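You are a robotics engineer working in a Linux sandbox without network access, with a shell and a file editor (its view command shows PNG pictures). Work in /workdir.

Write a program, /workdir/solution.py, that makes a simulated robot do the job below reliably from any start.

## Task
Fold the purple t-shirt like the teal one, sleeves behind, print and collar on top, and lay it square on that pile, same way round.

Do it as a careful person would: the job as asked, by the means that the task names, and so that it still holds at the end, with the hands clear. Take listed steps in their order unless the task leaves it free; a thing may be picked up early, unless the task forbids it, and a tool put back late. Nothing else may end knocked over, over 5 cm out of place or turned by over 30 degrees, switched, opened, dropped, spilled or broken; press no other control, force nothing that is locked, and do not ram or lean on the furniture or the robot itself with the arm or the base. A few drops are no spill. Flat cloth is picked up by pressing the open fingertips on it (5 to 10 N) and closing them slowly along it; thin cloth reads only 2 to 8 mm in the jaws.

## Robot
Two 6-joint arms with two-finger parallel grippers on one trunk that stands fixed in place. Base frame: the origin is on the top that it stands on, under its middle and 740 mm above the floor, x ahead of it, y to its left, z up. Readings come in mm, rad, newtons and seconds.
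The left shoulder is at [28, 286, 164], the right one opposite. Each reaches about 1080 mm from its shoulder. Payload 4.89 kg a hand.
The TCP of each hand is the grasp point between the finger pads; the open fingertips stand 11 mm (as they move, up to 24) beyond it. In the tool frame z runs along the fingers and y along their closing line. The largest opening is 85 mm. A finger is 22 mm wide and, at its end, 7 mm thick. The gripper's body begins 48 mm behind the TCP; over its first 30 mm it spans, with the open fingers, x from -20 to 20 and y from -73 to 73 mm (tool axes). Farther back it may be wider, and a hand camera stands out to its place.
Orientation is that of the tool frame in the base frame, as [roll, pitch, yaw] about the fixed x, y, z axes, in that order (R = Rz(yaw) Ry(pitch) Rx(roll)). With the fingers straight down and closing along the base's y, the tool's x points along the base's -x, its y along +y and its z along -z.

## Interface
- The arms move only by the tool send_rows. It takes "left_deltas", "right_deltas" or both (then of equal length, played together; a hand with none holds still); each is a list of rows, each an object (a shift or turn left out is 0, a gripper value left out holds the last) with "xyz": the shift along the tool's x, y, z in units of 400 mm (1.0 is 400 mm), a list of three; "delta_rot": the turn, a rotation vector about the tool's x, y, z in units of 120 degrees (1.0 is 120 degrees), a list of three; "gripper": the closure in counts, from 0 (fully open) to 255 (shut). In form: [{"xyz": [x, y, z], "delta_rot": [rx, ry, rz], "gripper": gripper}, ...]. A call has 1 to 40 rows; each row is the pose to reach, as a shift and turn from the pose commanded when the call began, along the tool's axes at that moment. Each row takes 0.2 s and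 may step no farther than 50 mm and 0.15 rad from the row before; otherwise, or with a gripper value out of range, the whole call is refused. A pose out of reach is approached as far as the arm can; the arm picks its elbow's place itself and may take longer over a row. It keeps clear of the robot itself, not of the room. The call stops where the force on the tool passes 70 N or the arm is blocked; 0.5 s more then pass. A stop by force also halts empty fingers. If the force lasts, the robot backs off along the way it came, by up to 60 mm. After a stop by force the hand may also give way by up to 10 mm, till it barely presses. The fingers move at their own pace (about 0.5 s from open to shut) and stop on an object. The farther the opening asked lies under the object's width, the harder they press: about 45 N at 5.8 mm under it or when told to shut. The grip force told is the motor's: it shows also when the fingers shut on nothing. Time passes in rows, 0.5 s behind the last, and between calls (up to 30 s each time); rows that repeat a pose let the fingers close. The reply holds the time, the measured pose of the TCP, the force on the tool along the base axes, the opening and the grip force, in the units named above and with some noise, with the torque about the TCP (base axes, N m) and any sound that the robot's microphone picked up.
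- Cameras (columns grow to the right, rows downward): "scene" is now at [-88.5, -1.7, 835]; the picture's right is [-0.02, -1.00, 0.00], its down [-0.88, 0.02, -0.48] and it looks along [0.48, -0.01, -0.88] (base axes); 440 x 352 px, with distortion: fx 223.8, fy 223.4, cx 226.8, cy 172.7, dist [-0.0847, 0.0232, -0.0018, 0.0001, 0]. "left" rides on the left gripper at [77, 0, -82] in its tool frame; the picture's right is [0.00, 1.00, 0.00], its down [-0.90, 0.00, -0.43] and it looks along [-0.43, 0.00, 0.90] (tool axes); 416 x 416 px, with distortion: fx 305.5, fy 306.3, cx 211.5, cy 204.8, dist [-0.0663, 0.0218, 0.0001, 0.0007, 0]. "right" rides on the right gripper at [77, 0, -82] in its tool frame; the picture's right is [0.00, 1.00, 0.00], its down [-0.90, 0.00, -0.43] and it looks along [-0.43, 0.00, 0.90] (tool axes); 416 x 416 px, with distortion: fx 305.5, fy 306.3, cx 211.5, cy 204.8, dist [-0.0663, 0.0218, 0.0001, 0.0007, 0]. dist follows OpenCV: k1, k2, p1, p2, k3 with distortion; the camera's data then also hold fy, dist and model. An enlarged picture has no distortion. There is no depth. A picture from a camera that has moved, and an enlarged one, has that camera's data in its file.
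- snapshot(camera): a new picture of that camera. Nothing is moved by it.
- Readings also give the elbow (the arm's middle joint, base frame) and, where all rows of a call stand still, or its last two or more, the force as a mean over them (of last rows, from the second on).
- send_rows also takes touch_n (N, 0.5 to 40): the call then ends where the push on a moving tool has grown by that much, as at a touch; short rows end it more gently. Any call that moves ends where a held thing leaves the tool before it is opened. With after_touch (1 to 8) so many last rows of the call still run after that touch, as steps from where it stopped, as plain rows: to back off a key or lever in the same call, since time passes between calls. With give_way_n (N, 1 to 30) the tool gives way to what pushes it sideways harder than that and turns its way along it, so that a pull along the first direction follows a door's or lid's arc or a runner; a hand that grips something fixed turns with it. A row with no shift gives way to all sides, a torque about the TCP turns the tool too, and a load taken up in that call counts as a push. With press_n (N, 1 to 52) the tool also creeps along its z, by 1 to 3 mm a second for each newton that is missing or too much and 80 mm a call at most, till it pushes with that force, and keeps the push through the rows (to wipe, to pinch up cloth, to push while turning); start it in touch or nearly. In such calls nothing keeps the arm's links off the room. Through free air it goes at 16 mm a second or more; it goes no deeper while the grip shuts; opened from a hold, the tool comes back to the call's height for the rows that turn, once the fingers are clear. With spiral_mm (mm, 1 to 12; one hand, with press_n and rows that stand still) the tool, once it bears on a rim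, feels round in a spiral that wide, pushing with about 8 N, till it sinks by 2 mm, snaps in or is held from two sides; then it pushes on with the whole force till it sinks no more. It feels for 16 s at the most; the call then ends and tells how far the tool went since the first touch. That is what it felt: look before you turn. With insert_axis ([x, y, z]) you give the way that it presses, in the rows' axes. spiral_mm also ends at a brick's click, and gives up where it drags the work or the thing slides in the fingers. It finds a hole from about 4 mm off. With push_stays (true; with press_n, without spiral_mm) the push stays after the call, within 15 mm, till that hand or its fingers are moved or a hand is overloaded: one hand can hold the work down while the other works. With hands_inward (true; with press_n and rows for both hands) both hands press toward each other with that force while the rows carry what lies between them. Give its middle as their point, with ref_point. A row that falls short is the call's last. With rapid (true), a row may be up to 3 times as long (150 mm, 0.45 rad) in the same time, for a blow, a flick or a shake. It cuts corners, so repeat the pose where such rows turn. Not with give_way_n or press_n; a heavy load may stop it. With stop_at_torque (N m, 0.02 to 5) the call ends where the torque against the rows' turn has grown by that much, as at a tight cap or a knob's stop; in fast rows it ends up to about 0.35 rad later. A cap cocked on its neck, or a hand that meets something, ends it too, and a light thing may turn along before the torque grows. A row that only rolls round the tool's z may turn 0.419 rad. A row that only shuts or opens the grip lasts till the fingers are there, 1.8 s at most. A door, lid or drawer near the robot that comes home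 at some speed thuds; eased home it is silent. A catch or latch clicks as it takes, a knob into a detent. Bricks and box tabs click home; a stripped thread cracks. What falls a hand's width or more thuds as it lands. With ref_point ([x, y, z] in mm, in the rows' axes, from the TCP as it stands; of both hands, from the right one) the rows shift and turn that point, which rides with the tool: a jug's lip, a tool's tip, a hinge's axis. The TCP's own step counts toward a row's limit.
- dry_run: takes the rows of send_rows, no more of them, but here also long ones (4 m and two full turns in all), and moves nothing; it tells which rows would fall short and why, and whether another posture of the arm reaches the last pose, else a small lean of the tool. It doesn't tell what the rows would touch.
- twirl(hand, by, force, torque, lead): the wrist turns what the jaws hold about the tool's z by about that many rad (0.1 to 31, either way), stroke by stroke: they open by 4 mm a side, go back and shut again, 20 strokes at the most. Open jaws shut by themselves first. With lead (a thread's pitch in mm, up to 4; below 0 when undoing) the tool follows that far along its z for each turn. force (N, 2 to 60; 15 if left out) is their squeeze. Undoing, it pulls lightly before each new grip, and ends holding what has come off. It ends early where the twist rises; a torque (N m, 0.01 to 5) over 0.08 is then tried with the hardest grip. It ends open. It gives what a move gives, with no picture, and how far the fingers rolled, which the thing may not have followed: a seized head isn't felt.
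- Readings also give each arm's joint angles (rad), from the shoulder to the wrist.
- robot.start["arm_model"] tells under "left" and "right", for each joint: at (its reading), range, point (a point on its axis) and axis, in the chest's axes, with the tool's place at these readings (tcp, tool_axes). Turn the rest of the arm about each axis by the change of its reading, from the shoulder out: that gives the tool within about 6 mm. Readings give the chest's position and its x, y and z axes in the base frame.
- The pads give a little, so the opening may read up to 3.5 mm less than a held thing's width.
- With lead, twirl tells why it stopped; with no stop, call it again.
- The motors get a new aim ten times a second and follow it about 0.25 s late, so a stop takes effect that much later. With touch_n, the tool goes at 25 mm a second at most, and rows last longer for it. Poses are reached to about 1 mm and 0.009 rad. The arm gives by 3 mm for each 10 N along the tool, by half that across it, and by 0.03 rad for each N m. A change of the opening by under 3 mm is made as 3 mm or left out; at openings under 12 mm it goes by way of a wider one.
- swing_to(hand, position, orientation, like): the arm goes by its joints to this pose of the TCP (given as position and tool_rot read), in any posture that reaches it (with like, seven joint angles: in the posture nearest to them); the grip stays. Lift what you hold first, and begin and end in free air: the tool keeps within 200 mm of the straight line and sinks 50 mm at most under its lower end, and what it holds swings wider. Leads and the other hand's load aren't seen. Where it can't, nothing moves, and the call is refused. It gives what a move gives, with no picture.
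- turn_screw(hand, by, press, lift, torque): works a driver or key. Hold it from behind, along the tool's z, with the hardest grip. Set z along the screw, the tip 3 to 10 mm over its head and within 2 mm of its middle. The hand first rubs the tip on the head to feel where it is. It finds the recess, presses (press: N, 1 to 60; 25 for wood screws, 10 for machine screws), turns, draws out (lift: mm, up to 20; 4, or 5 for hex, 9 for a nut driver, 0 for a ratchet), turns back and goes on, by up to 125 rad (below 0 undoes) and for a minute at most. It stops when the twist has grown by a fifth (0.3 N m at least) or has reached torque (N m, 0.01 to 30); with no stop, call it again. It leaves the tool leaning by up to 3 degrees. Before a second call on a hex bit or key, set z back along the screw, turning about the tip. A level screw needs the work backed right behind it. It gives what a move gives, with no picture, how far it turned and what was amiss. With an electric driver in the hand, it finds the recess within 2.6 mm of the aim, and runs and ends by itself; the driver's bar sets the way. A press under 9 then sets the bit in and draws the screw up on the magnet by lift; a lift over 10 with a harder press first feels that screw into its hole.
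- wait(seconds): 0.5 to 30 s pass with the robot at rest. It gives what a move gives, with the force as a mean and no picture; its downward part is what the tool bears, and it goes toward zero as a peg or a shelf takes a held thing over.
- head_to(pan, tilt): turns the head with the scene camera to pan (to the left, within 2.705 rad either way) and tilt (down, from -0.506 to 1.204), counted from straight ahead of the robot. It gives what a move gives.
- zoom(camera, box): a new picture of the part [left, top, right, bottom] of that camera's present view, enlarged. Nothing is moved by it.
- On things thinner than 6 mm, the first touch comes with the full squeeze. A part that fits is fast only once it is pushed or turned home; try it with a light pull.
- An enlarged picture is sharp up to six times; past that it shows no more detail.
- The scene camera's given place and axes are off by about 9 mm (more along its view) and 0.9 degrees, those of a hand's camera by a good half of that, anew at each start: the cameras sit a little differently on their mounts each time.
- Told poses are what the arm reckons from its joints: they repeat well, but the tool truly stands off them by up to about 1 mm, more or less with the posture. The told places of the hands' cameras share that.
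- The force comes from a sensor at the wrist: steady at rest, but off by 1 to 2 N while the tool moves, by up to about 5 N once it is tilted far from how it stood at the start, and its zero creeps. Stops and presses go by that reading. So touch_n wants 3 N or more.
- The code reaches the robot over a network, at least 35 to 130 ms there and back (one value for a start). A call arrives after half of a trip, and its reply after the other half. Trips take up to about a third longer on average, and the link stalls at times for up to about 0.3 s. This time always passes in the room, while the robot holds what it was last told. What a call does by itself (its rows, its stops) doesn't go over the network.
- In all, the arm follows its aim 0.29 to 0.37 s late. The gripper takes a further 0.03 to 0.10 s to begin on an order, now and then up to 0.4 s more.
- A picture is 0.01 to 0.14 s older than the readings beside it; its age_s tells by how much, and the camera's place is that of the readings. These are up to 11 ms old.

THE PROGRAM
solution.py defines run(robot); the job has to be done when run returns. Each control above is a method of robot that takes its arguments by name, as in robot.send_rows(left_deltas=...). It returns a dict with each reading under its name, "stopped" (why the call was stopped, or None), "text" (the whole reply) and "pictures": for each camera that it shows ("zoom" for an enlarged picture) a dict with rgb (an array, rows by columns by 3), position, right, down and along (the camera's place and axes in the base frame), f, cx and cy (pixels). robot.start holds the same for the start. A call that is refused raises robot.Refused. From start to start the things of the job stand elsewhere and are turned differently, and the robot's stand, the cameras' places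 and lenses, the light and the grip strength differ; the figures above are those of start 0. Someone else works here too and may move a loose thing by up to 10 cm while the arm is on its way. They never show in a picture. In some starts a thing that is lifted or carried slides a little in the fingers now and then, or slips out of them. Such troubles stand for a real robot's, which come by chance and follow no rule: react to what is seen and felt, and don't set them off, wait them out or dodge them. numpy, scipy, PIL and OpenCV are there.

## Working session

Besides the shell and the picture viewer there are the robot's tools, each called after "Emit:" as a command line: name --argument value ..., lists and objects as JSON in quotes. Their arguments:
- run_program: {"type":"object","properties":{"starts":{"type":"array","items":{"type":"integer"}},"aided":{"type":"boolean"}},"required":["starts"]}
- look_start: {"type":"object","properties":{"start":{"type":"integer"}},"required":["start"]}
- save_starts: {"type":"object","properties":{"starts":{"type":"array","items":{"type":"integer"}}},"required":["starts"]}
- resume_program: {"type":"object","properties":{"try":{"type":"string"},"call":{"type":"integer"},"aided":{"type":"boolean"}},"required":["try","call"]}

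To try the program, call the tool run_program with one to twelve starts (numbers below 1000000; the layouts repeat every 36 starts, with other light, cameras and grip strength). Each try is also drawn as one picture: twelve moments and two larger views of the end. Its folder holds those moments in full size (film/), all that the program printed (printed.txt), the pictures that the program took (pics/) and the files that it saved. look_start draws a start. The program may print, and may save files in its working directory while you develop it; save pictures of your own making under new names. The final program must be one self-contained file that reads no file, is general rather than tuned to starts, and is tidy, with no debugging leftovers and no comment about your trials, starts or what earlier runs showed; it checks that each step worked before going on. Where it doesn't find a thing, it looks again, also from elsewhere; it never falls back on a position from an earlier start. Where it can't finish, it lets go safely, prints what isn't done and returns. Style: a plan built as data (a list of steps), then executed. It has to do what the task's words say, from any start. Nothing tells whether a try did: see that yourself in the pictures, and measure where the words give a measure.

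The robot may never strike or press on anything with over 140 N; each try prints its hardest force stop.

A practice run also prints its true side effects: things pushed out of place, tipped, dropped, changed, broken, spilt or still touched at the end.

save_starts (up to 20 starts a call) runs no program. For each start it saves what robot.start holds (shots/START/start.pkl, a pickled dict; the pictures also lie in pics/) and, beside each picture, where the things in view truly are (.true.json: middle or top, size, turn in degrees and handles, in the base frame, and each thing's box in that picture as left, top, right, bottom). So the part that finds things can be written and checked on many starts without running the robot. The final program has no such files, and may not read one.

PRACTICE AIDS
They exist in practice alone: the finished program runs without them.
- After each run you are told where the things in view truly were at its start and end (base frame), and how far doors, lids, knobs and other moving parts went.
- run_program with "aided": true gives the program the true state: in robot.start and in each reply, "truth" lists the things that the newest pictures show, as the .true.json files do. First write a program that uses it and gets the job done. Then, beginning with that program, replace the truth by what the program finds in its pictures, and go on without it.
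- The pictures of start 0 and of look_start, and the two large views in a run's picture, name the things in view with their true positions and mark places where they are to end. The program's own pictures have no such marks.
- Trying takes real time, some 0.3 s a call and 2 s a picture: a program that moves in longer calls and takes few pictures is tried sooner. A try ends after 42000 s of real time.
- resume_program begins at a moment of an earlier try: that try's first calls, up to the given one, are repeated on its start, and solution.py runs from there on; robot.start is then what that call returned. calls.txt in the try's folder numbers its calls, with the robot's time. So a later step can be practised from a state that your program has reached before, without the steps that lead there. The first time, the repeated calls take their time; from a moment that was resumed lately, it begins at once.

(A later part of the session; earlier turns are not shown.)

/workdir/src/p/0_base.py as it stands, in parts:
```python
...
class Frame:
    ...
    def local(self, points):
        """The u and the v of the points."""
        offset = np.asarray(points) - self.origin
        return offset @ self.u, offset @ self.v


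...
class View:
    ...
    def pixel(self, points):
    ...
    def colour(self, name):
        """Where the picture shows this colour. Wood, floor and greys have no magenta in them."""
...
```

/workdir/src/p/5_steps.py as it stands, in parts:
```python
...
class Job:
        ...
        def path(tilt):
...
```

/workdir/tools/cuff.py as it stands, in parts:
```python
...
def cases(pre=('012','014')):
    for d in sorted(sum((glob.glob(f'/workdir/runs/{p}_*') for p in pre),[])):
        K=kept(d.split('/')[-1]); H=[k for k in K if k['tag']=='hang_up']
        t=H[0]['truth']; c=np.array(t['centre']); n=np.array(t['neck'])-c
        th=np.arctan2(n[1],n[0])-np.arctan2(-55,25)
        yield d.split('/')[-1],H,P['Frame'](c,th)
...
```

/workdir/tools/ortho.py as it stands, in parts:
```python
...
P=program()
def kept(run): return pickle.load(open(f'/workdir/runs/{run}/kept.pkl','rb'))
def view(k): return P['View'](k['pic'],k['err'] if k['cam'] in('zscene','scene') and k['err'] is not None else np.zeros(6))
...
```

```bash
cd /workdir; cat src/p/5_steps.py; cat exp/head.py; cat exp/f2.py
```

```text
# ---------------------------------------------------------------- the steps

PACKET_WIDTH = 182
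PACKET_LENGTH = 228


class Job:
    """What is known of the table, and the steps that work on it."""

    def __init__(self, robot):
        self.rig = Rig(robot)
        self.edge = self.pile = self.site = None
        self.side = {}  # for each hand, the sign of the site's u on its side

    def shirt(self, height=CLOTH_TOP):
        """Clears the view and finds the shirt's outline."""
        self.rig.park()
        view = self.rig.look(vec(0, -450), vec(self.edge + 40, 450))
        rough = Outline(view, view.colour("purple"), height, "purple shirt")
        view = self.rig.look(rough.cells.min(0) - 30, rough.cells.max(0) + 30)
        return Outline(view, view.colour("purple"), height, "purple shirt")

    def look_at_pile(self):
        view = self.rig.look(vec(-100, -560), vec(self.edge, 560))
        rough = Outline(view, view.colour("teal"), PILE_TOP, "teal shirt")
        self.pile = find_pile(self.rig.look(rough.cells.min(0) - 50, rough.cells.max(0) + 50))

    def calibrate(self):
        """Finds how the scene camera sits on its mount, by showing it the fingertips."""
        rig = self.rig
        rig.robot.head_to(pan=0.0, tilt=HEAD_TILT)
        rig.head = rig.robot.snapshot(camera="scene")["pictures"]["scene"]
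        sightings = []
        for x, y, heading in ((430, 200, QUARTER), (220, 130, 2.2)):
            rig.move({hand: (vec(x, y * SIDE[hand], 170), aim(-heading * SIDE[hand], 0.8)) for hand in HANDS},
                     opening=0, rest=1)
            for hand in HANDS:
                position, rotation = rig.measured(hand)
                picture = rig.zoom(box_corners(position - 70, position + 70))
                pixel, match = find_fingertips(picture, position, rotation)
                if match > 0.6:
                    sightings.append((picture, position, pixel))
        if len(sightings) < 3:
            raise Trouble("the scene camera does not show the fingertips")
        rig.error = mount_error(sightings)

    def survey(self):
        self.rig.park()
        self.edge = find_table_edge(self.rig.look(vec(240, -300), vec(770, 300)))
        self.look_at_pile()
        self.site = choose_site(self.edge, self.pile)
        self.side = {hand: SIDE[hand] * int(np.sign(self.site.u[1])) for hand in HANDS}

    def lay_out(self):
        """Stretches the shirt between its sleeves and lays it out so that its hem lies flat."""
        rig = self.rig
        holder, taker = sorted(HANDS, key=lambda hand: -rig.position(hand)[2])
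        span = length(rig.position(holder) - rig.position(taker)) - 5
        away = self.site.v[0] > 0
        hem = vec(min(self.edge - 65, 470) if away else 270, np.clip(self.site.point(0, 200)[1], -40, 40))
        frame = Frame(hem, 0.0 if away else np.pi)
        rotations = {holder: rig.wish[holder], taker: aim(frame.angle - self.side[taker] * QUARTER, 1.4)}
        laying = []
        for ahead, height in trailing_curve(CUFF_TO_HEM, 70):
            centre = frame.point(0, ahead - 290, FINGERTIPS + max(height, 55))
            centre[0] = max(centre[0], 175)
            half = frame.u * (span / 2 if height > 120 else 195)
            laying.append({hand: (centre + self.side[hand] * half, rotations[hand]) for hand in HANDS})
        middle = (rig.position(holder) + rig.position(taker)) / 2
        start = (laying[0][holder][0] + laying[0][taker][0]) / 2
        waypoints = []
        for share in (1 / 3, 2 / 3):
            half = 0.45 * span * (self.side[taker] * frame.u * np.sin(share * QUARTER) - UP * np.cos(share * QUARTER))
            centre = middle + share * (start - middle)
            turning = between(taker, rig.pose[taker], (centre + half, rotations[taker]), share)[1]
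            waypoints.append({holder: (centre - half, None), taker: (centre + half, turning)})
        rig.move(*waypoints, laying[0], rest=3)
        rig.move(*laying[1:], step=40)
        rig.release(HANDS, 50)

    def lift_by_hem(self, laying):
        """Lifts the shirt by the corners of its hem and follows laying, a list of (v, z) on the site."""
        site = self.site
        body = find_body(self.shirt(), site.angle + np.pi, 70)
        width = length(body.corners[1] - body.corners[-1])
        if abs(width - BODY_WIDTH + 8) > 25:
            raise Trouble("the hem does not lie flat")
        frame = Frame(body.frame.origin, bearing(body.corners[1] - body.corners[-1]) - QUARTER)
        grips = {hand: (at(body.corners[-side] + 10 * frame.v + 14 * side * frame.u, 4), frame.angle)
                 for hand, side in self.side.items()}
        turn = Rotation.from_euler("z", wrap(site.angle + np.pi - frame.angle))

        def across(v, z):
            return {hand: site.point(side * (width / 2 - 10), v, z) for hand, side in self.side.items()}, turn

        hem = site.local(frame.origin)[1]
        lifting = [across(hem - 50, 170), across(hem - 90, 330), across(hem - 60, 460)]
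        laying = [across(*place) for place in laying]
        hold, _ = pick_up(self.rig, grips, 36, [lifting + laying])
        hold.follow(lifting + laying[:1], rest=3)
        hold.follow(laying[1:], step=40)
        return hold, across

    def turn_over(self):
        """Lays the shirt on its face, on the site."""
        self.lift_by_hem([(22 + ahead, 8 + height) for ahead, height in trailing_curve(BODY_LENGTH - 26, 60)])
        self.rig.release(HANDS, 32)

    def carry_over(self, folds, opening):
        """Folds: folds holds (start, end, closing direction) for each hand."""
        starts, ends = ({hand: fold[k] for hand, fold in folds.items()} for k in (0, 1))
        paths = [fold_path(starts, ends, tilt) for tilt in self.tilts]
        hold, index = pick_up(self.rig, {hand: (fold[0], fold[2]) for hand, fold in folds.items()}, opening, paths)
        hold.follow(paths[index])
        hold.slip_off(paths[index], 24)

    def fold_side(self, hand, first):
        """Folds the side by that hand onto the back, by the hem's corner and the cuff."""
        side = self.side[hand]
        outline = self.shirt()
        body = find_body(outline, self.site.angle, 200, (1, -1) if first else (side,))
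        frame, crease = body.frame, PACKET_WIDTH / 2
        if not first:
            crease = np.clip(PACKET_WIDTH + side * np.median(body.edges[-side]), crease - 6, crease + 6)
        u, v = frame.local(body.corners[side])
        u, v = side * (BODY_WIDTH / 2 - 13), v + 15
        corner = frame.point(u, v, 4), frame.point(2 * side * crease - u, v + 3, 10), frame.angle + QUARTER
        u, v = find_cuff(outline, frame, side)
        sleeve = (frame.point(u, v, 4),
                  frame.point(side * (2 * crease - max(side * u, 196)), min(v, 285), 14 if first else 22),
                  frame.angle + QUARTER)
        near, far = sorted((corner, sleeve), key=lambda fold: fold[0][0])
        self.carry_over({hand: near, OTHER[hand]: far}, 32)

    def fold_hem(self):
        """Folds the hem up to the shoulders."""
        outline = self.shirt(8)
        body = find_body(outline, self.site.angle, 280)
        frame = body.frame
        top = min(frame.local(outline.rim)[1].max(), BODY_LENGTH + 15)
        if frame.point(0, top)[0] > self.edge - 10:
            top = BODY_LENGTH + 4
        folds = {}
        for hand, side in self.side.items():
            u, v = frame.local(body.corners[side])
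            u = side * max(side * u - 22, 66)
            folds[hand] = frame.point(u, v + 10, 7), frame.point(u, top - 52, 20), frame.angle
        self.carry_over(folds, 40)

    def stack(self):
        """Lifts the packet by its fold and lays it on the pile, which turns the print up."""
        outline = self.shirt(12)
        frame, width, depth = outline.box(self.site.angle)
        frame = Frame(frame.point(0, -depth / 2), frame.angle)
        opening, inset = self.bite
        grips = {hand: (frame.point(side * 66, inset, 12), frame.angle) for hand, side in self.side.items()}
        bite = inset + opening / 2
        hanging = PACKET_LENGTH - bite

        def path(tilt):
            pile = self.pile.frame
            change = tipped(-pile.v, tilt, wrap(pile.angle + np.pi - frame.angle))
            lifting = [({hand: frame.point(side * 66, v, z) for hand, side in self.side.items()}, LEVEL)
                       for v, z in ((50, 130), (110, hanging + 95))]
            return lifting + [({hand: pile.point(-side * 66, bite - 6 - PACKET_LENGTH / 2 + ahead, PILE_TOP + 12 + height)
                                for hand, side in self.side.items()}, change)
                              for ahead, height in trailing_curve(hanging + 10, 15)]

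        tilts = 0.6, 0.3, 0.0
        hold, index = pick_up(self.rig, grips, opening, [path(tilt) for tilt in tilts])
        hold.follow(path(tilts[index])[:2], rest=1)
        self.look_at_pile()
        laying = path(tilts[index])[2:]
        hold.follow(laying[:1], step=40, rest=3)
        hold.follow(laying[1:], step=30)
        hold.slip_off(laying, 28)

STARTS={(348, -59): 0, (293, -31): 1, (257, -36): 2, (320, -118): 3, (370, -100): 4, (320, -120): 5, (305, -124): 6, (233, -93): 7, (359, -54): 8, (410, -144): 9, (338, -99): 10, (295, -89): 11, (270, -157): 12, (236, -50): 13, (430, -115): 14, (229, -34): 15, (245, 20): 16, (314, -7): 17, (121, 156): 18, (271, 21): 19, (369, -79): 20, (131, 156): 21, (340, -122): 22, (366, -104): 23, (387, -93): 24, (420, -76): 25, (260, 73): 26, (297, -31): 27, (302, 11): 28, (156, -90): 29, (246, -111): 30, (283, -53): 31, (179, -66): 32, (262, -8): 33, (286, -64): 34, (247, -79): 35}
class Dev(Job):
    def hang_up(s):
        rig=s.rig; spy=rig.robot
        o=s.shirt(10)
        for dy in (-50,50):
            rig.move({'right':(at(o.middle,370)+vec(-23,dy),aim(0)),**({'left':(vec(560,300,380),None)} if dy<0 else {})},rest=1,opening=85); rig.hand_view('right')
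        c=np.array(spy.shirt['centre']); n=np.array(spy.shirt['neck'])-c
        th=np.arctan2(n[1],n[0])-np.arctan2(-55,25); T=Rotation.from_euler('z',th)
        P=at(c+T.apply(vec(20,107)),3)
        s.H=H=vec(min(370,s.edge-110),-60,620)
        pick_up(rig,{'right':(P,th+0.2+QUARTER)},45,[[]])
        rig.move({'right':(at(P,220),None)},{'right':(H,aim(0.4)),'left':s.eye(-1.6)},rest=2)
    def eye(s,az,d=330,drop=330):
        q=aim(az,0.55); return s.H-toward(az)*d-drop*UP-q.apply([77,0,-82]),q
    def take_sleeve(s):
        rig=s.rig; spy=rig.robot; H=s.H
        for i in range(2):
            for az in ((-1.6,-2.05,-2.5) if i==0 else (-2.5,-2.05,-1.6)):
                rig.move({'left':s.eye(az)},opening=85,rest=1); rig.hand_view('left')
            rig.look(H-vec(150,170,560),H+vec(150,170,0))
            C=np.array(spy.shirt['own_corners'])
            if MOCK: C=np.array([H,H+vec(0,-50,-450),H+vec(0,0,-450),H])
            d=wrap(bearing(C[2]-C[1])-1.3); log('tips',C[1]-H,C[2]-H,round(d,2))
            if abs(d)<1.3 or i: break
            rig.move({'right':(H,Rotation.from_euler('z',np.clip(-d+np.sign(d)*0.6,-2,2))*rig.wish['right']),'left':s.eye(-2.5)},rest=4)
        G=C[2]+18*UP; az=-1.84+np.clip(d,-0.5,0.5); q=aim(az,0.55)
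        rig.move({'left':(G-toward(az)*90,q)},opening=70,rest=1); rig.hand_view('left')
        if not MOCK: G=np.array(spy.shirt['own_corners'])[2]+18*UP
        rig.move({'left':(G+toward(az)*3,q)},step=35)
        rig.shut(['left'],[0])

STARTS={(348, -59): 0, (293, -31): 1, (257, -36): 2, (320, -118): 3, (370, -100): 4, (320, -120): 5, (305, -124): 6, (233, -93): 7, (359, -54): 8, (410, -144): 9, (338, -99): 10, (295, -89): 11, (270, -157): 12, (236, -50): 13, (430, -115): 14, (229, -34): 15, (245, 20): 16, (314, -7): 17, (121, 156): 18, (271, 21): 19, (369, -79): 20, (131, 156): 21, (340, -122): 22, (366, -104): 23, (387, -93): 24, (420, -76): 25, (260, 73): 26, (297, -31): 27, (302, 11): 28, (156, -90): 29, (246, -111): 30, (283, -53): 31, (179, -66): 32, (262, -8): 33, (286, -64): 34, (247, -79): 35}
class Dev(Job):
    def hang_up(s):
        rig=s.rig; spy=rig.robot
        o=s.shirt(10)
        for dy in (-50,50):
            rig.move({'right':(at(o.middle,370)+vec(-23,dy),aim(0)),**({'left':(vec(560,300,380),None)} if dy<0 else {})},rest=1,opening=85); rig.hand_view('right')
        c=np.array(spy.shirt['centre']); n=np.array(spy.shirt['neck'])-c
        th=np.arctan2(n[1],n[0])-np.arctan2(-55,25); T=Rotation.from_euler('z',th)
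        P=at(c+T.apply(vec(20,107)),3)
        s.H=H=vec(min(370,s.edge-110),-60,620)
        pick_up(rig,{'right':(P,th+0.2+QUARTER)},45,[[]])
        rig.move({'right':(at(P,220),None)},{'right':(H,aim(0.4)),'left':s.eye(-1.6)},rest=2)
    def eye(s,az,d=330,drop=330):
        q=aim(az,0.55); return s.H-toward(az)*d-drop*UP-q.apply([77,0,-82]),q
    def take_sleeve(s):
        rig=s.rig; spy=rig.robot; H=s.H
        for i in range(2):
            for az in ((-1.6,-2.05,-2.5) if i==0 else (-2.5,-2.05,-1.6)):
                rig.move({'left':s.eye(az)},opening=85,rest=1); rig.hand_view('left')
            rig.look(H-vec(150,170,560),H+vec(150,170,0))
            C=np.array(spy.shirt['own_corners'])
            if MOCK: C=np.array([H,H+vec(0,-50,-450),H+vec(0,0,-450),H])
            d=wrap(bearing(C[2]-C[1])-1.3); log('tips',C[1]-H,C[2]-H,round(d,2))
            if abs(d)<1.3 or i: break
            rig.move({'right':(H,Rotation.from_euler('z',np.clip(-d+np.sign(d)*0.6,-2,2))*rig.wish['right']),'left':s.eye(-2.5)},rest=4)
        G=C[2]+18*UP; az=-1.84+np.clip(d,-0.5,0.5); q=aim(az,0.55)
        rig.move({'left':(G-toward(az)*90,q)},opening=70,rest=1); rig.hand_view('left')
        if not MOCK: G=np.array(spy.shirt['own_corners'])[2]+18*UP
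        rig.move({'left':(G+toward(az)*3,q)},step=35)
        rig.shut(['left'],[0])
    def fold_left(s): s.fold_side('left',True)
    def fold_right(s): s.fold_side('right',False)
    def turn3(s):
        rig=s.rig; top=min(s.edge-25,520)
        s.site=site=Frame(vec(top-436,np.clip(s.site.point(0,250)[1],-90,0)),0.)
        low=max(208-90,85-site.origin[0])
        hold,across=s.lift_by_hem([(480,445),(400,410),(310,350),(240,280),(low+20,215),(low,np.sqrt(190**2-(208-low)**2)+8)])
        v=rig.look(site.point(0,230)-vec(0,270),site.point(0,480)+vec(0,270)); o=Outline(v,v.colour('purple'),5,'shirt')
        u,w=site.local(o.rim); t=w[np.abs(u)<75].max(); log('collar at',t)
        a=across(low,0)[0]; crease=t-228; end=t-52
        path=[across(crease,185),across(crease+70,150),across(crease+130,90),across(end-10,40),across(end,14)]
        path=[(p,tipped(site.v,0.1*(k+1))*r) for k,(p,r) in enumerate(path)]
        hold.follow(path,step=40); hold.slip_off(path,24)
    def side3(s,hand,first):
        side=s.side[hand]; o=s.shirt(8); F=s.site
        u,v=F.local(o.rim); c={k:o.rim[np.argmax(k*u-3*v)] for k in(1,-1)}
        near=v[np.abs(u)<80].min(); uc=np.max(side*u[v<near+16]); log('side3',near,uc)
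        F=Frame(F.point(side*(uc-157),near-208),F.angle); crease=PACKET_WIDTH/2+2
        u,v=F.local(o.rim); hv=v[np.abs(side*u-135)<6].max(); log('hem v',hv)
        u,v=side*143,hv-15
        corner=F.point(u,v,6),F.point(2*side*crease-u,v-3,16),F.angle+QUARTER
        u,v=find_cuff(o,F,side); v=min(v,280)
        sleeve=F.point(u,v,4),F.point(side*(2*crease-max(side*u,196)),v,18 if first else 28),F.angle+QUARTER
        s.carry_over({hand:sleeve,OTHER[hand]:corner},32)
    def left3(s): s.side3('left',True)
    def right3(s): s.side3('right',False)
    def end(s):
        s.rig.park(); p=s.pile.frame.origin; s.rig.look(p-vec(170,170,0),p+vec(170,170,60))
MOCK=False
VAR={0:(2,.5,(46,12)),1:(2,0,(36,7)),5:(2,.5,(36,7)),9:(2,0,(56,10)),20:(2,.5,(56,10)),3:(2,.5,(46,12)),12:(2,.5,(46,8)),11:(3,0,(46,8)),15:(3,.5,(46,8)),29:(3,0,(46,12)),2:(3,.5,(46,12)),22:(3,.5,(56,10))}
def run(robot):
    spy=Spy(robot); job=Dev(spy); spy.job=job
    n=STARTS[int(spy.shirt['centre'][0]),int(spy.shirt['centre'][1])]; route,tilt,job.bite=VAR[n]; job.tilts=(tilt,tilt/2,0) if tilt else (0,); log('start',n,'var',VAR[n])
    try:
        for name in ('calibrate','survey','hang_up','take_sleeve','lay_out')+(('turn_over','fold_left','fold_right','fold_hem') if route==2 else ('turn3','left3','right3'))+('stack','end'):
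            spy.tag=name; getattr(job,name)(); spy.save()
            if name=='survey': log(job.edge,job.pile.frame.origin.round(),job.site.origin,job.site.angle,job.rig.error.round(3))
    except Exception as e:
        print(name,repr(e)); log(traceback.format_exc())
    spy.save()
```

```bash
cd /workdir; cat src/wrap.py tools/mk.sh tools/ortho.py tools/cuff.py tools/stages.py tools/ends.py; cat tools/mock.py; sed -n 1,30p exp/g1.py; nproc; free -g
```

```text
# ======== development wrapper ========
import pickle, time, traceback
_out=open('log.txt','w')
def log(*a): print(*a,file=_out,flush=True)
SPY=[]
class Spy:
    def __init__(s,robot):
        SPY.append(s); s._r=robot; s.start=robot.start; s.Refused=robot.Refused; s.tag=''; s.kept=[]; s.t0=time.time(); s.last=robot.start; s.things={}; s.shirt=None; s.note(robot.start)
    def note(s,r):
        T=r.get('truth')
        if T:
            for t in (T['things'] if isinstance(T,dict) else T):
                s.things[t['name']]=t
                if 'purple' in t['name']: s.shirt=t
    def __getattr__(s,name):
        def call(**k):
            r=getattr(s._r,name)(**k); s.note(r)
            if 'left_position' in r: s.last=r
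            if name=='dry_run':
                if 'short' in r['text']: log('   dry:',r['text'][:210].replace('\n',' | '))
            elif name in('snapshot','zoom'):
                for c,p in r['pictures'].items():
                    s.kept.append(dict(cam=('z'+k['camera'] if name=='zoom' else c),tag=s.tag,pic=p,truth=s.shirt,things=dict(s.things),t=s.last['clock'],err=getattr(s,'job',None) and s.job.rig.error,
                        cmd={h:(np.array(s.last[h+'_position']),Rotation.from_euler('xyz',s.last[h+'_tool_rot'])) for h in HANDS}))
            else:
                hs=[h for h in HANDS if h+'_deltas' in k]
                log(s.tag,name,len(k[hs[0]+'_deltas']) if hs else '','P' if 'press_n' in k else '','t',r['clock'],'real',round(time.time()-s.t0),r['stopped'] or '',*[f"{h[0]}{np.round(r[h+'_position']).astype(int).tolist()} w{r[h+'_width']}" for h in hs])
            return r
        return call
    def save(s): pickle.dump(s.kept,open('kept.pkl','wb'))
#!/bin/bash
cd /workdir
if [ "$1" = final ]; then cat src/p/*.py > solution.py; else cat src/p/*.py src/wrap.py exp/$1.py > solution.py; fi
python3 -m py_compile solution.py; wc -l solution.py; date
import pickle,sys,numpy as np,cv2,glob,importlib.util
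def program():
    ns={}
    exec(''.join(open(f).read() for f in sorted(glob.glob('/workdir/src/p/*.py'))),ns); return ns
P=program()
def kept(run): return pickle.load(open(f'/workdir/runs/{run}/kept.pkl','rb'))
def view(k): return P['View'](k['pic'],k['err'] if k['cam'] in('zscene','scene') and k['err'] is not None else np.zeros(6))
def ortho(k,frame,z,half=(170,170),cell=1.0,gamma=0.7):
    us=np.arange(half[0],-half[0],-cell); vs=np.arange(half[1],-half[1],-cell)
    pts=frame.origin+vs[:,None,None]*frame.v+us[None,:,None]*frame.u+z*np.array([0,0,1.])
    im=view(k).sample(k['pic']['rgb'],pts)
    return (255*(im.clip(0,255)/255)**gamma).astype(np.uint8).copy()
import sys,re; sys.path.insert(0,'/workdir/tools')
from ortho import *
from scipy.spatial.transform import Rotation as Rot
vec,at=P['vec'],P['at']
def cases(pre=('012','014')):
    for d in sorted(sum((glob.glob(f'/workdir/runs/{p}_*') for p in pre),[])):
        K=kept(d.split('/')[-1]); H=[k for k in K if k['tag']=='hang_up']
        t=H[0]['truth']; c=np.array(t['centre']); n=np.array(t['neck'])-c
        th=np.arctan2(n[1],n[0])-np.arctan2(-55,25)
        yield d.split('/')[-1],H,P['Frame'](c,th)
if __name__=='__main__':
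    I=[]
    for name,H,F in list(cases(('014',)))[:4]:
        row=[]
        for k in H[1:4]:
            im=ortho(k,F,3,half=(170,150),cell=0.8); V=view(k); o=P['Outline'](V,V.colour('purple'),3,'p')
            px=lambda p:tuple(int(a) for a in ((170-F.local(p)[0])/.8,(150-F.local(p)[1])/.8))
            for i,c in enumerate(P['find_corners'](o)[:4]):
                cv2.circle(im,px(c.point),4,(255,255,0),1); cv2.putText(im,f'{c.score:.1f}',px(c.point),0,0.45,(255,255,255),1); cv2.line(im,px(c.point),px(c.point+30*c.edge),(0,255,0),1)
            cv2.circle(im,px(F.point(107,20)),3,(255,0,0),-1); row.append(im)
        I.append(np.hstack(row))
    cv2.imwrite('/workdir/view/a.png',np.vstack(I[:3])[...,::-1])
import pickle,sys,numpy as np,cv2
# usage: stages.py RUNPREFIX starts tags size
pre=sys.argv[1]; starts=sys.argv[2].split(','); tags=sys.argv[3].split(','); S=int(sys.argv[4])
rows=[]
for n in starts:
    K=pickle.load(open(f'/workdir/runs/{pre}_start{n}/kept.pkl','rb')); row=[]
    for t in tags:
        tag,*r=t.split(':'); cam=r[0] if r else 'zscene'
        L=[k for k in K if k['tag']==tag and k['cam']==cam]
        idx=int(r[1]) if len(r)>1 else -1
        im=np.zeros((int(S*.8),S,3),np.uint8)
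        if -len(L)<=idx<len(L):
            p=L[idx]['pic']['rgb']; s=S/max(p.shape[:2]); p=cv2.resize(p,None,fx=s,fy=s,interpolation=cv2.INTER_AREA)
            p=(255*(p/255.)**0.7).astype(np.uint8)
            p=p[:im.shape[0]]; im[:p.shape[0],:p.shape[1]]=p
        cv2.putText(im,f'{n} {tag[:9]} {idx}',(2,12),0,0.45,(255,255,0),1); row.append(im)
    rows.append(np.hstack(row))
cv2.imwrite('/workdir/view/a.png',np.vstack(rows)[...,::-1])
import sys; sys.path.insert(0,'/workdir/tools')
from ortho import *
# ends.py RUN starts : packet on the table and on the pile, seen from above, with the pile's true box
I=[]
for n in sys.argv[2].split(','):
    K=kept(f'{sys.argv[1]}_start{n}'); k=K[-1]
    T=[t for kk in K for name,t in kk['things'].items() if 'teal' in name]
    if T: T=T[-1]; F=P['Frame'](np.array(T['centre']),np.radians(T['yaw']+90))
    else: F=P['find_pile'](view([k for k in K if k['tag']=='survey'][-1])).frame
    im=ortho(k,F,58,half=(150,165),cell=0.8); h,w=im.shape[:2]
    cv2.rectangle(im,(int(w/2-94.5/.8),int(h/2-114.5/.8)),(int(w/2+94.5/.8),int(h/2+114.5/.8)),(255,255,0),1)
    cv2.putText(im,f"{n} top {k['truth']['top_z'] if k['truth'] else ''}",(3,16),0,0.55,(255,255,0),2); I.append(im)
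c=int(sys.argv[3]) if len(sys.argv)>3 else 4
I+=[I[0]*0]*(-len(I)%c)
cv2.imwrite('/workdir/view/b.png',np.vstack([np.hstack(I[i:i+c]) for i in range(0,len(I),c)])[...,::-1])
"""Kinematics-only stand-in for the robot with drawn pictures: flags rows that break limits."""
import sys,pickle,json,copy,os,numpy as np,cv2
from scipy.spatial.transform import Rotation as Rot
sys.path.insert(0,'/workdir/tools')
D={}; src=open('/workdir/src/dev.py').read(); os.makedirs('/tmp/mk',exist_ok=True); os.chdir('/tmp/mk'); exec(src,D)
Chain,V,HANDS=D['Chain'],D['V'],D['HANDS']
PILES={0:(256,260,77),1:(305,244,109),2:(125,217,106),3:(292,219,121),4:(259,283,76),5:(287,246,102),6:(216,180,69),7:(222,130,80),8:(283,285,70),9:(240,256,79),10:(286,277,112),11:(265,300,70),12:(207,218,71),13:(205,220,93),14:(314,315,70),15:(200,218,85),16:(303,352,116),17:(319,313,105),18:(269,-278,-121),19:(294,344,73),20:(421,305,89),21:(250,-232,-107),22:(285,262,77),23:(273,276,104),24:(307,328,100),25:(299,276,82),26:(297,379,60),27:(326,311,113),28:(250,330,70),29:(241,245,91),30:(208,208,61),31:(302,304,106),32:(40,216,93),33:(324,418,88),34:(318,381,82),35:(230,201,74)}
EDGE=[550,562,448,486,634,546,484,460,630,564,610,570,444,462,620,390,508,512,648,504,600,646,605,586,546,600,494,564,484,405,505,540,350,490,564,510]
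HALF=[(152,0),(152,270),(200,245),(245,335),(132,395),(52,430)]
class Mock:
    class Refused(Exception): pass
    def __init__(s,n,g):
        s.n=n; s.g=g
        s.start=pickle.load(open(f'/workdir/shots/{n}/start.pkl','rb'))
        s.start['truth']=json.load(open(f'/workdir/shots/{n}/pics/000_scene.true.json'))
        s.C={h:Chain(s.start['arm_model'][h],V(0,0,164)) for h in HANDS}
        s.q={h:s.C[h].at.copy() for h in HANDS}; s.st=copy.deepcopy(s.start); s.t=0; s.w={h:85 for h in HANDS}
        s.pose={h:(np.array(s.st[h+'_position']),Rot.from_euler('xyz',s.st[h+'_tool_rot'])) for h in HANDS}
        t=0.97; s.head=dict(position=V(-90,0,835),right=V(0,-1,0),down=V(-np.sin(t),0,-np.cos(t)),along=V(np.cos(t),0,-np.sin(t)),f=224,cx=220,cy=176,rgb=np.zeros((352,440,3),np.uint8))
    def rep(s,**k):
        for h in HANDS:
            s.st[h+'_position']=list(s.pose[h][0].round(1)); s.st[h+'_tool_rot']=list(s.pose[h][1].as_euler('xyz')); s.st[h+'_width']=max(4.0,s.w[h])
        s.st['clock']=round(s.t,1); s.st['text']=''; s.st['stopped']=None
        return {**s.st,**k}
    def play(s,k,dry):
        bad=[]; n=0
        for h in HANDS:
            L=k.get(h+'_deltas')
            if not L: continue
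            p0,r0=s.pose[h]; pp,rp=p0,r0; n=len(L); assert n<=40; q0=s.q[h]
            for i,row in enumerate(L):
                p=p0+r0.apply(np.array(row['xyz'])*400); r=r0*Rot.from_rotvec(np.array(row['delta_rot'])*np.radians(120))
                if not dry and (np.linalg.norm(p-pp)>50.01 or (rp.inv()*r).magnitude()>0.1501): bad.append(('STEP',h,i))
                q=s.C[h].ik(p,r,q0)
                if q is None: bad.append(('IK',h,i,p.round())); break
                if ((q<s.C[h].lim[:,0]+.02)|(q>s.C[h].lim[:,1]-.02)).any(): bad.append(('LIM',h,i,p.round(),q.round(2)))
                if not dry and np.abs(q-q0).max()>0.6: bad.append(('FAST',h,i,p.round(),(q-q0).round(2)))
                if not dry and 'gripper' in row: assert 0<=row['gripper']<=255; s.w[h]=85*(1-row['gripper']/255)
                q0=q; pp,rp=p,r
            if not dry: s.pose[h]=(p,r); s.q[h]=q0
        return bad,n
    def send_rows(s,**k):
        bad,n=s.play(k,False)
        if bad: print('!!',s.n,s.spy().tag,bad[:2])
        s.t+=0.2*n+0.65
        return s.rep()
    def dry_run(s,**k):
        bad,_=s.play(k,True); return dict(text='short '+str(bad[0]) if bad else 'every row is in reach',stopped=None)
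    def spy(s): return s.g['SPY'][0]
    def draw(s,p):
        g=s.g; v=g['View'](p); im=np.zeros((352,440,3),np.uint8); im[:]=(150,125,105); F=g['Frame']
        def poly(P,c): cv2.fillPoly(im,[(v.pixel(np.array(P))*16).clip(-1e5,1e5).astype(np.int32)],c,cv2.LINE_AA,4)
        def rect(f,u0,u1,v0,v1,z,c): poly([f.point(u0,v0,z),f.point(u1,v0,z),f.point(u1,v1,z),f.point(u0,v1,z)],c)
        rect(F(V(0,0,0),0),-650,650,-150,EDGE[s.n],0,(135,92,60))
        x,y,a=PILES[s.n]; P=F(V(x,y,0),np.radians(a+90)); rect(P,-88,88,-109,109,34,(60,110,110)); rect(P,-30,30,-60,20,42,(190,185,170)); rect(P,-7,7,20,45,42,(180,140,50))
        tag=s.spy().tag; job=s.spy().job; pu=(85,58,100); S=job.site
        if tag=='turn3' and job.rig.holding: rect(S,-152,152,208,436,5,pu)
        elif 'turn' in tag: h=min(job.edge-65,470); rect(F(V(0,-30,0),0),-152,152,*((150,h) if S.v[0]>0 else (270,550)),5,pu)
        elif '3' in tag: poly([S.point(u,max(w,208),5) for u,w in HALF+[(-u,w) for u,w in HALF[::-1]]],pu)
        elif 'side' in tag or tag in('fold_left','fold_right'): poly([S.point(u,w,5) for u,w in HALF+[(-u,w) for u,w in HALF[::-1]]],pu)
        elif 'hem' in tag: rect(S,-92,92,0,430,8,pu)
        elif 'stack' in tag: rect(S,-92,92,205,430,12,pu)
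        elif tag in('end','check_pile'): rect(P,-92,92,-112,112,52,pu); rect(P,-30,30,-60,20,62,(190,185,170)); rect(P,-7,7,20,45,62,(180,140,50))
        else:
            c=[t for t in (s.start['truth']['things'] if isinstance(s.start['truth'],dict) else s.start['truth']) if 'purple' in t['name']][0]['centre']
            rect(F(V(c[0],c[1],0),0),-110,110,-90,90,10,pu)
        for h in HANDS:
            if tag=='calibrate':
                for lo,hi in (((-11,-7,-14),(11,7,24)),((-11,-13,-30),(11,13,6)),((-20,-50,-110),(20,50,-30))):
                    cv2.fillConvexPoly(im,cv2.convexHull(v.pixel(s.pose[h][0]+s.pose[h][1].apply(g['box_corners'](lo,hi))).round().astype(np.int32)),(50,50,50))
        return {**p,'rgb':im}
    def snapshot(s,camera): return s.rep(pictures={camera:s.draw(s.head)})
    def zoom(s,camera,box):
        assert box[2]>box[0] and box[3]>box[1]
        k=min(440/(box[2]-box[0]),352/(box[3]-box[1])); p=dict(s.head)
        p['f']=224*k; p['cx']=220+(220-(box[0]+box[2])/2)*k; p['cy']=176+(176-(box[1]+box[3])/2)*k
        return s.rep(pictures={'zoom':s.draw(p)})
    def __getattr__(s,a): return lambda **k: s.rep()
if __name__=='__main__':
    for n in sys.argv[1:]:
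        g={'__name__':'sol'}; exec(open('/workdir/solution.py').read(),g); g['MOCK']=True; g['MOCK_START']=int(n); m=Mock(int(n),g); g['run'](m); print(n,'t',round(m.t))

PILES={0:(256,260,77),1:(305,244,109),2:(125,217,106),3:(292,219,121),4:(259,283,76),5:(287,246,102),6:(216,180,69),7:(222,130,80),8:(283,285,70),9:(240,256,79),10:(286,277,112),11:(265,300,70),12:(207,218,71),13:(205,220,93),14:(314,315,70),15:(200,218,85),16:(303,352,116),17:(319,313,105),18:(269,-278,-121),19:(294,344,73),20:(421,305,89),21:(250,-232,-107),22:(285,262,77),23:(273,276,104),24:(307,328,100),25:(299,276,82),26:(297,379,60),27:(326,311,113),28:(250,330,70),29:(241,245,91),30:(208,208,61),31:(302,304,106),32:(40,216,93),33:(324,418,88),34:(318,381,82),35:(230,201,74)}
STARTS={348:0,293:1,370:4,320:5,359:8,410:9,338:10,295:11,430:14,369:20,340:22,366:23}
def run(robot):
    spy=Spy(robot); rig=Rig(robot); rig.park()
    k=list(STARTS).index(int(spy.shirt['centre'][0])); R={}
    for n in (k,k+12,k+24):
        x,y,a=PILES[n]; pile=Frame(vec(x,y),np.radians(a+90)); m=pile.v[0]>0
        frame=Frame(vec(340,0),np.pi if m else 0.); sides={h:SIDE[h]*(-1 if m else 1) for h in HANDS}
        turn=wrap(pile.angle+np.pi-frame.angle)
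        for roll in (0,0.3,0.6,0.9):
          for tl in (-0.4,-0.2,0,0.2,0.4):
            for tr in (-0.4,-0.2,0,0.2,0.4,0.6):
                hold=Hold(rig,{'left':aim(-QUARTER,QUARTER-tl),'right':aim(QUARTER,QUARTER-tr)})
                path=[({h:frame.point(s*66,0,300) for h,s in sides.items()},LEVEL)]
                path+=[({h:pile.point(-s*66,-100+ahead,54+height) for h,s in sides.items()},tipped(-pile.v,roll,turn)) for ahead,height in trailing_curve(200,15)[1:]]
                try:
                    rows,_=rig.rows(hold.waypoints(path),step=200,turn=0.6)
                    t=robot.dry_run(**rig.deltas(rows[:40]))['text']
                except Exception as e: t='short '+repr(e)
                R[n,roll,tl,tr]=t
    pickle.dump(R,open('R.pkl','wb'))
2
               total        used        free      shared  buff/cache   available
Mem:               3           0           3           0           0           3
Swap:              0           0           0
```

```bash
cd /workdir; python3 tools/stages.py 014 0,9,20,3 hang_up:zscene:1,hang_up:right:0,take_sleeve:left:0,take_sleeve:left:1,take_sleeve:left:2,take_sleeve:zscene:0,take_sleeve:left:-1 250
```

```text
(no output)
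```

View /workdir/view/a.png

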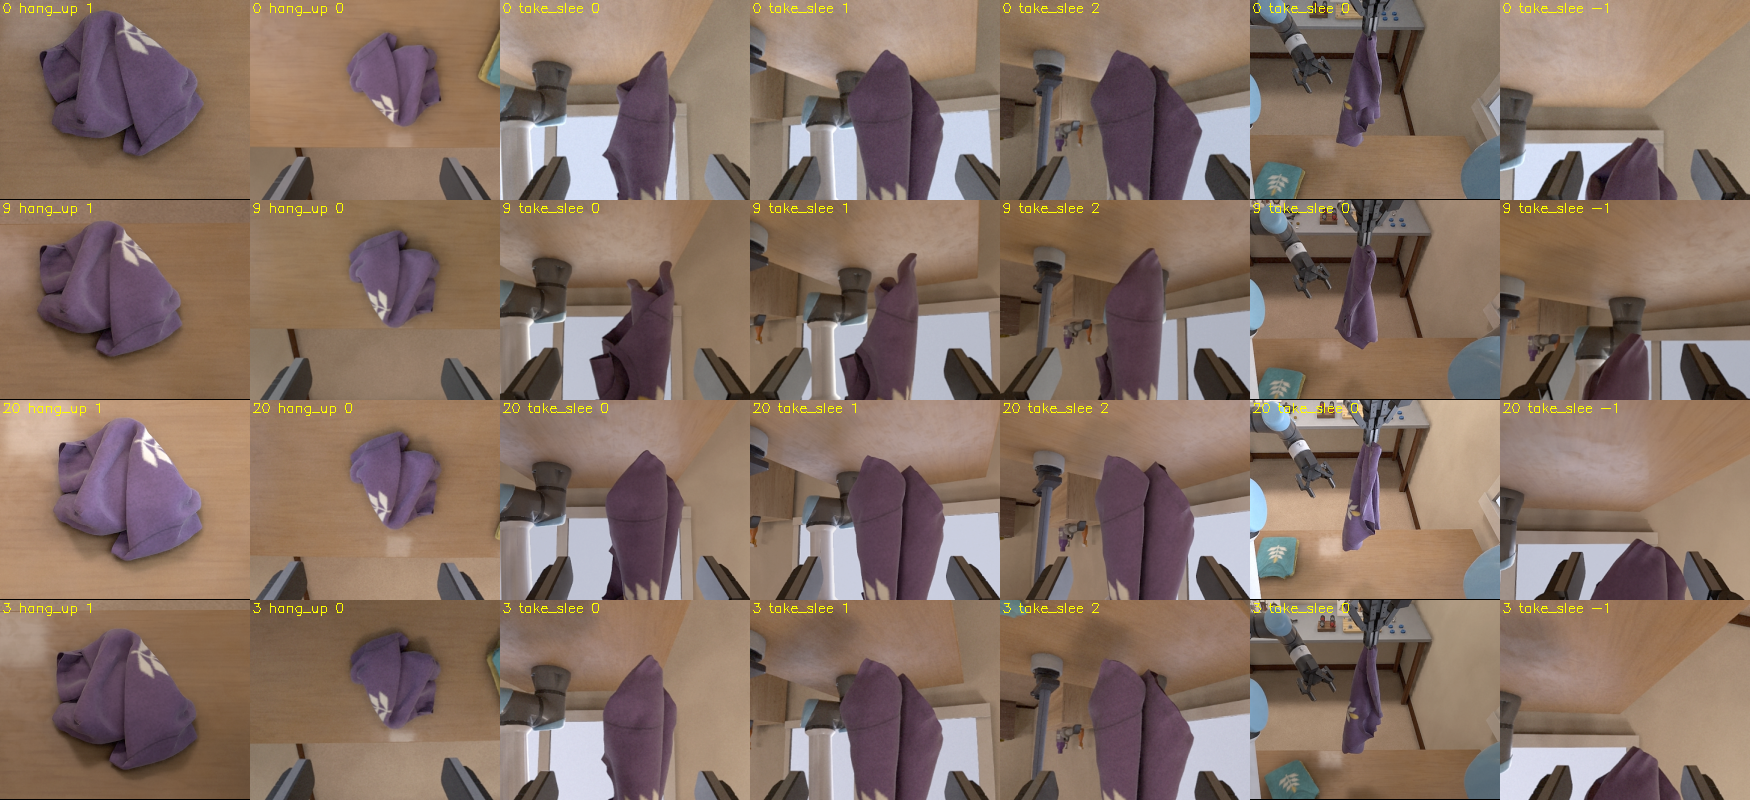

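```bash
cd /workdir; cat > tools/cuff2.py <<'E'
import sys; sys.path.insert(0,'/workdir/tools')
from cuff import *
for name,H,F in cases():
    s=name+' '
    for k in H[1:4]:
        V=view(k); o=P['Outline'](V,V.colour('purple'),3,'p')
        C=P['find_corners'](o)[:3]
        s+='| '+' '.join(f"({F.local(c.point)[0]:.0f},{F.local(c.point)[1]:.0f} {c.score:.1f})" for c in C[:2])
        c=C[0]; p=c.point+35*c.edge+5*c.inward
        s+=f" ->{F.local(p)[0]:.0f},{F.local(p)[1]:.0f},{P['wrap'](P['bearing'](c.edge)-F.angle):.2f} "
    print(s)
E
python3 tools/cuff2.py
```

```text
012_start0 | (120,58 8.1) (-112,-22 10.2) ->108,25,-2.94 | (120,56 6.2) (-116,-24 9.7) ->107,23,-2.90 | (117,56 8.4) (-18,-102 11.7) ->104,22,-2.92 
012_start1 | (122,57 5.4) (-96,30 9.4) ->109,24,-2.89 | (121,54 6.4) (-97,28 10.3) ->108,21,-2.93 | (121,52 5.4) (-99,28 9.9) ->107,20,-2.89 
012_start10 | (124,58 5.6) (-114,-24 7.6) ->109,25,-2.86 | (128,58 6.0) (-96,31 7.9) ->115,26,-2.91 | (123,60 6.6) (-12,-104 11.6) ->111,27,-2.93 
012_start11 | (122,58 6.5) (-114,-26 9.0) ->109,25,-2.91 | (124,59 6.1) (-19,-101 9.3) ->110,26,-2.89 | (118,60 9.7) (-105,32 11.7) ->107,27,-2.97 
012_start14 | (122,64 6.7) (-112,-25 8.6) ->110,31,-2.95 | (-24,-102 7.9) (118,61 8.9) ->-51,-79,-1.03 | (114,60 9.0) (-23,-102 9.2) ->103,26,-2.97 
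012_start20 | (123,58 7.5) (-112,-23 9.6) ->110,26,-2.89 | (126,56 7.5) (-97,35 10.0) ->112,24,-2.89 | (121,61 7.1) (100,-52 13.8) ->108,28,-2.91 
012_start22 | (123,56 5.3) (-113,-24 8.6) ->110,23,-2.89 | (126,57 5.0) (-18,-102 9.2) ->113,24,-2.89 | (124,57 7.5) (-96,34 10.5) ->112,24,-2.92 
012_start23 | (122,57 7.3) (-112,-27 9.4) ->108,24,-2.86 | (125,60 6.6) (-11,-93 10.9) ->112,28,-2.89 | (127,60 5.8) (-11,-93 11.2) ->113,27,-2.89 
012_start4 | (121,60 7.4) (-113,-26 7.9) ->109,27,-2.93 | (124,52 7.2) (-97,25 8.5) ->111,19,-2.91 | (121,53 6.5) (95,-68 14.8) ->109,19,-2.93 
012_start5 | (121,55 6.1) (-114,-26 8.8) ->107,22,-2.87 | (116,55 6.3) (-102,34 9.2) ->102,23,-2.87 | (116,57 5.0) (-105,33 13.6) ->102,24,-2.90 
012_start8 | (124,57 4.9) (-111,-22 10.0) ->110,24,-2.89 | (120,54 7.8) (-98,32 9.6) ->107,21,-2.91 | (118,54 7.6) (-18,-103 12.8) ->106,21,-2.94 
012_start9 | (122,57 7.1) (-111,-28 10.4) ->109,24,-2.91 | (118,55 9.5) (-115,-29 10.0) ->106,22,-2.93 | (118,53 7.3) (-22,-105 10.4) ->105,21,-2.91 
014_start0 | (120,60 7.5) (-114,-21 10.9) ->108,27,-2.94 | (120,54 6.0) (-116,-26 10.5) ->107,21,-2.90 | (117,54 8.9) (87,-66 12.9) ->104,21,-2.92 
014_start1 | (122,59 5.4) (-95,31 9.1) ->109,26,-2.91 | (122,53 6.5) (52,121 9.1) ->108,21,-2.89 | (121,54 5.2) (-15,-104 9.5) ->108,21,-2.91 
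014_start11 | (123,56 6.1) (-97,33 8.7) ->109,24,-2.89 | (123,57 6.9) (-99,35 8.4) ->110,25,-2.91 | (119,58 10.1) (-104,33 10.5) ->107,25,-2.95 
014_start12 | (120,56 7.6) (-114,-24 9.5) ->107,23,-2.92 | (121,60 7.0) (-18,-96 10.4) ->109,27,-2.92 | (121,59 7.1) (-17,-97 9.6) ->108,26,-2.92 
014_start15 | (121,58 4.4) (-114,-25 8.7) ->108,25,-2.90 | (123,54 6.2) (-112,-24 10.0) ->109,21,-2.90 | (122,52 7.1) (-15,-102 9.0) ->108,20,-2.88 
014_start2 | (123,56 3.8) (-96,30 8.2) ->109,24,-2.90 | (129,59 5.6) (-96,34 7.7) ->115,26,-2.90 | (125,64 5.5) (-103,32 10.1) ->113,31,-2.92 
014_start20 | (123,58 6.8) (-112,-23 9.4) ->110,26,-2.89 | (124,61 6.7) (-97,35 8.9) ->111,28,-2.91 | (122,59 6.1) (-109,22 13.7) ->109,26,-2.91 
014_start22 | (122,59 4.6) (-113,-24 8.9) ->109,26,-2.90 | (125,56 8.2) (-95,33 9.7) ->113,23,-2.91 | (125,56 7.4) (-96,34 9.2) ->112,23,-2.89 
014_start29 | (122,53 7.2) (-113,-27 10.3) ->109,21,-2.89 | (117,55 9.1) (-101,31 9.6) ->104,22,-2.91 | (117,55 5.6) (-110,18 13.1) ->104,22,-2.91 
014_start3 | (121,55 7.3) (-113,-27 8.5) ->107,23,-2.89 | (124,55 7.0) (-98,34 9.2) ->110,22,-2.89 | (121,57 7.5) (94,-60 12.2) ->108,24,-2.91 
014_start5 | (120,57 5.6) (-115,-24 8.2) ->107,24,-2.90 | (115,59 5.9) (-101,35 8.9) ->102,26,-2.92 | (114,61 7.4) (-107,29 12.5) ->102,28,-2.95 
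014_start9 | (122,58 7.8) (-110,-27 8.9) ->109,26,-2.91 | (119,56 8.2) (-100,29 10.6) ->106,23,-2.93 | (119,53 6.1) (-116,-30 10.5) ->105,20,-2.88 
```

```bash
cd /workdir; cat > tools/hang.py <<'E'
import sys; sys.path.insert(0,'/workdir/tools')
from ortho import *
vec,at=P['vec'],P['at']
def cases(pre=('010','012','014')):
    for d in sorted(sum((glob.glob(f'/workdir/runs/{p}_*') for p in pre),[])):
        K=kept(d.split('/')[-1])
        yield d.split('/')[-1],K
if __name__=='__main__':
    for name,K in cases():
        L=[k for k in K if k['tag']=='take_sleeve']
        pl=[np.array(t['centre']) for k in K for n,t in k.get('things',{}).items() if 'teal' in n]
        if not L: print(name,sorted({k['tag'] for k in K})); continue
        H=L[0]['cmd']['right'][0]
        print(name,len(L),H.round(),[ (np.array(L[i]['truth']['own_corners'])[2]-H).round().astype(int).tolist() for i in range(4)],(np.array(L[3]['truth']['own_corners'])[1]-H).round(), np.ptp(pl,axis=0) if pl else '')
E
python3 tools/hang.py
```

```text
010_start0 ['carry', 'end', 'flat', 'hang', 'hemhang', 'hemlaid', 'laid', 'packet', 'sleeve', 'spread']
010_start10 ['carry', 'corners', 'end', 'flat', 'hang', 'hemhang', 'hemlaid', 'laid', 'packet', 'sleeve', 'spread']
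010_start11 ['carry', 'corners', 'end', 'flat', 'hang', 'hemhang', 'hemlaid', 'laid', 'packet', 'sleeve', 'spread']
010_start14 ['carry', 'corners', 'end', 'flat', 'hang', 'hemhang', 'hemlaid', 'laid', 'packet', 'sleeve', 'spread']
010_start20 ['carry', 'corners', 'end', 'flat', 'hang', 'hemhang', 'hemlaid', 'laid', 'packet', 'sleeve', 'spread']
010_start22 ['carry', 'end', 'flat', 'hang', 'hemhang', 'hemlaid', 'laid', 'packet', 'sleeve', 'spread']
010_start23 ['carry', 'corners', 'end', 'flat', 'hang', 'hemhang', 'hemlaid', 'laid', 'packet', 'sleeve', 'spread']
010_start24 ['carry', 'end', 'flat', 'hang', 'hemhang', 'hemlaid', 'laid', 'packet', 'sleeve', 'spread']
010_start25 ['carry', 'corners', 'end', 'flat', 'hang', 'hemhang', 'hemlaid', 'laid', 'packet', 'sleeve', 'spread']
010_start4 ['carry', 'corners', 'end', 'flat', 'hang', 'hemhang', 'hemlaid', 'laid', 'packet', 'sleeve', 'spread']
010_start8 ['carry', 'end', 'flat', 'hang', 'hemhang', 'hemlaid', 'laid', 'packet', 'sleeve', 'spread']
010_start9 ['carry', 'corners', 'end', 'flat', 'hang', 'hemhang', 'hemlaid', 'laid', 'packet', 'sleeve', 'spread']
012_start0 5 [371. -58. 617.] [[43, 55, -458], [22, 52, -459], [23, 54, -459], [23, 53, -459]] [  23.  -29. -456.] [0. 0. 0.]
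012_start1 5 [372. -63. 617.] [[46, 58, -457], [27, 58, -458], [26, 58, -458], [27, 58, -458]] [  40.  -25. -456.] [0. 0. 0.]
012_start10 5 [372. -62. 618.] [[52, 50, -458], [28, 53, -460], [30, 53, -460], [30, 54, -460]] [  46.  -35. -458.] [0. 0. 0.]
012_start11 5 [372. -60. 618.] [[30, 59, -458], [4, 54, -459], [12, 56, -459], [12, 56, -459]] [  50.  -19. -457.] [0. 0. 0.]
012_start14 5 [372. -59. 618.] [[71, 28, -455], [69, 27, -456], [68, 25, -456], [68, 25, -456]] [   4.  -30. -450.] [0. 0. 0.]
012_start20 5 [372. -60. 617.] [[35, 62, -457], [19, 58, -458], [15, 58, -458], [16, 58, -458]] [  44.  -20. -457.] [0. 0. 0.]
012_start22 5 [369. -60. 618.] [[47, 55, -458], [20, 51, -459], [25, 53, -459], [25, 53, -459]] [  27.  -27. -457.] [0. 0. 0.]
012_start23 5 [370. -62. 617.] [[74, 19, -454], [71, 14, -455], [69, 18, -455], [69, 18, -455]] [   2.  -41. -449.] [0. 0. 0.]
012_start4 5 [372. -59. 617.] [[45, 57, -457], [27, 55, -459], [27, 56, -459], [28, 56, -459]] [  45.  -25. -456.] [0. 0. 0.]
012_start5 5 [372. -62. 618.] [[8, 61, -460], [-15, 42, -460], [-1, 53, -460], [-2, 53, -460]] [  78.  -14. -458.] [0. 0. 0.]
012_start8 5 [371. -61. 617.] [[21, 63, -458], [5, 52, -460], [17, 55, -459], [16, 55, -459]] [  29.  -26. -457.] [0. 0. 0.]
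012_start9 5 [372. -60. 618.] [[18, 60, -459], [-10, 50, -459], [-6, 52, -459], [-6, 51, -459]] [  76.   -9. -458.] [0. 0. 0.]
014_start0 5 [373. -64. 618.] [[38, 60, -458], [22, 53, -460], [19, 55, -460], [19, 54, -460]] [  30.  -25. -458.] [0. 0. 0.]
014_start1 5 [370. -59. 618.] [[30, 63, -458], [0, 52, -458], [10, 57, -458], [9, 57, -458]] [  60.  -19. -456.] [0. 0. 0.]
014_start11 5 [370. -60. 618.] [[-16, 52, -461], [-9, 47, -462], [5, 54, -462], [5, 54, -462]] [  50.  -15. -459.] [0. 0. 0.]
014_start12 5 [339. -61. 618.] [[17, 52, -464], [4, 48, -465], [0, 47, -465], [1, 47, -465]] [  48.  -19. -462.] [0. 0. 0.]
014_start15 5 [291. -61. 617.] [[27, 66, -458], [-19, 40, -459], [-3, 54, -459], [-7, 52, -459]] [  83.  -10. -458.] [0. 0. 0.]
014_start2 5 [337. -61. 618.] [[0, 59, -460], [-26, 38, -460], [-4, 53, -460], [-5, 53, -460]] [  79.   -1. -458.] [0. 0. 0.]
014_start20 5 [370. -63. 616.] [[18, 63, -461], [-6, 45, -462], [5, 53, -462], [4, 53, -462]] [  58.  -13. -459.] [0. 0. 0.]
014_start22 5 [369. -62. 617.] [[72, 0, -453], [68, 18, -453], [65, 24, -453], [66, 24, -453]] [   8.  -44. -448.] [3. 3. 0.]
014_start29 5 [293. -61. 617.] [[34, 57, -458], [10, 51, -459], [11, 53, -459], [11, 53, -459]] [  40.  -24. -455.] [0. 0. 0.]
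014_start3 5 [368. -62. 618.] [[29, 62, -461], [0, 48, -462], [9, 54, -462], [9, 54, -462]] [  45.  -18. -459.] [0. 0. 0.]
014_start5 5 [372. -61. 618.] [[58, 40, -458], [47, 44, -459], [46, 45, -458], [46, 44, -459]] [  27.  -40. -453.] [0. 0. 0.]
014_start9 5 [370. -60. 618.] [[71, 22, -455], [68, 23, -455], [69, 20, -455], [69, 20, -455]] [   3.  -37. -448.] [0. 0. 0.]
```

```bash
cd /workdir; cat > tools/hang2.py <<'E'
import sys; sys.path.insert(0,'/workdir/tools')
from hang import *
from scipy import ndimage
I=[]
for name,K in list(cases(('014',)))[:12]:
    L=[k for k in K if k['tag']=='take_sleeve']; row=[]
    if name.split('start')[1] not in sys.argv[1].split(','): continue
    for k in L[:4]:
        V=view(k); im=(255*(k['pic']['rgb']/255.)**0.7).astype(np.uint8).copy(); m=V.colour('purple'); pm=P['print_mask'](V,m)
        c,_=cv2.findContours(m.astype(np.uint8),cv2.RETR_LIST,cv2.CHAIN_APPROX_NONE); cv2.drawContours(im,c,-1,(0,255,0),1); im[pm]=(255,0,0)
        C=np.array(k['truth']['own_corners'])
        for p,col in ((C[2],(255,255,0)),(C[1],(0,255,255)),(k['cmd']['right'][0],(255,255,255))): cv2.circle(im,tuple(V.pixel(p).round().astype(int).tolist()),4,col,1)
        o=np.zeros((416,440,3),np.uint8); o[:im.shape[0],:im.shape[1]]=im; row.append(o)
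    I.append(np.hstack(row))
cv2.imwrite('/workdir/view/a.png',np.vstack(I)[...,::-1])
E
python3 tools/hang2.py 9,15,22
```

```text
(no output)
```

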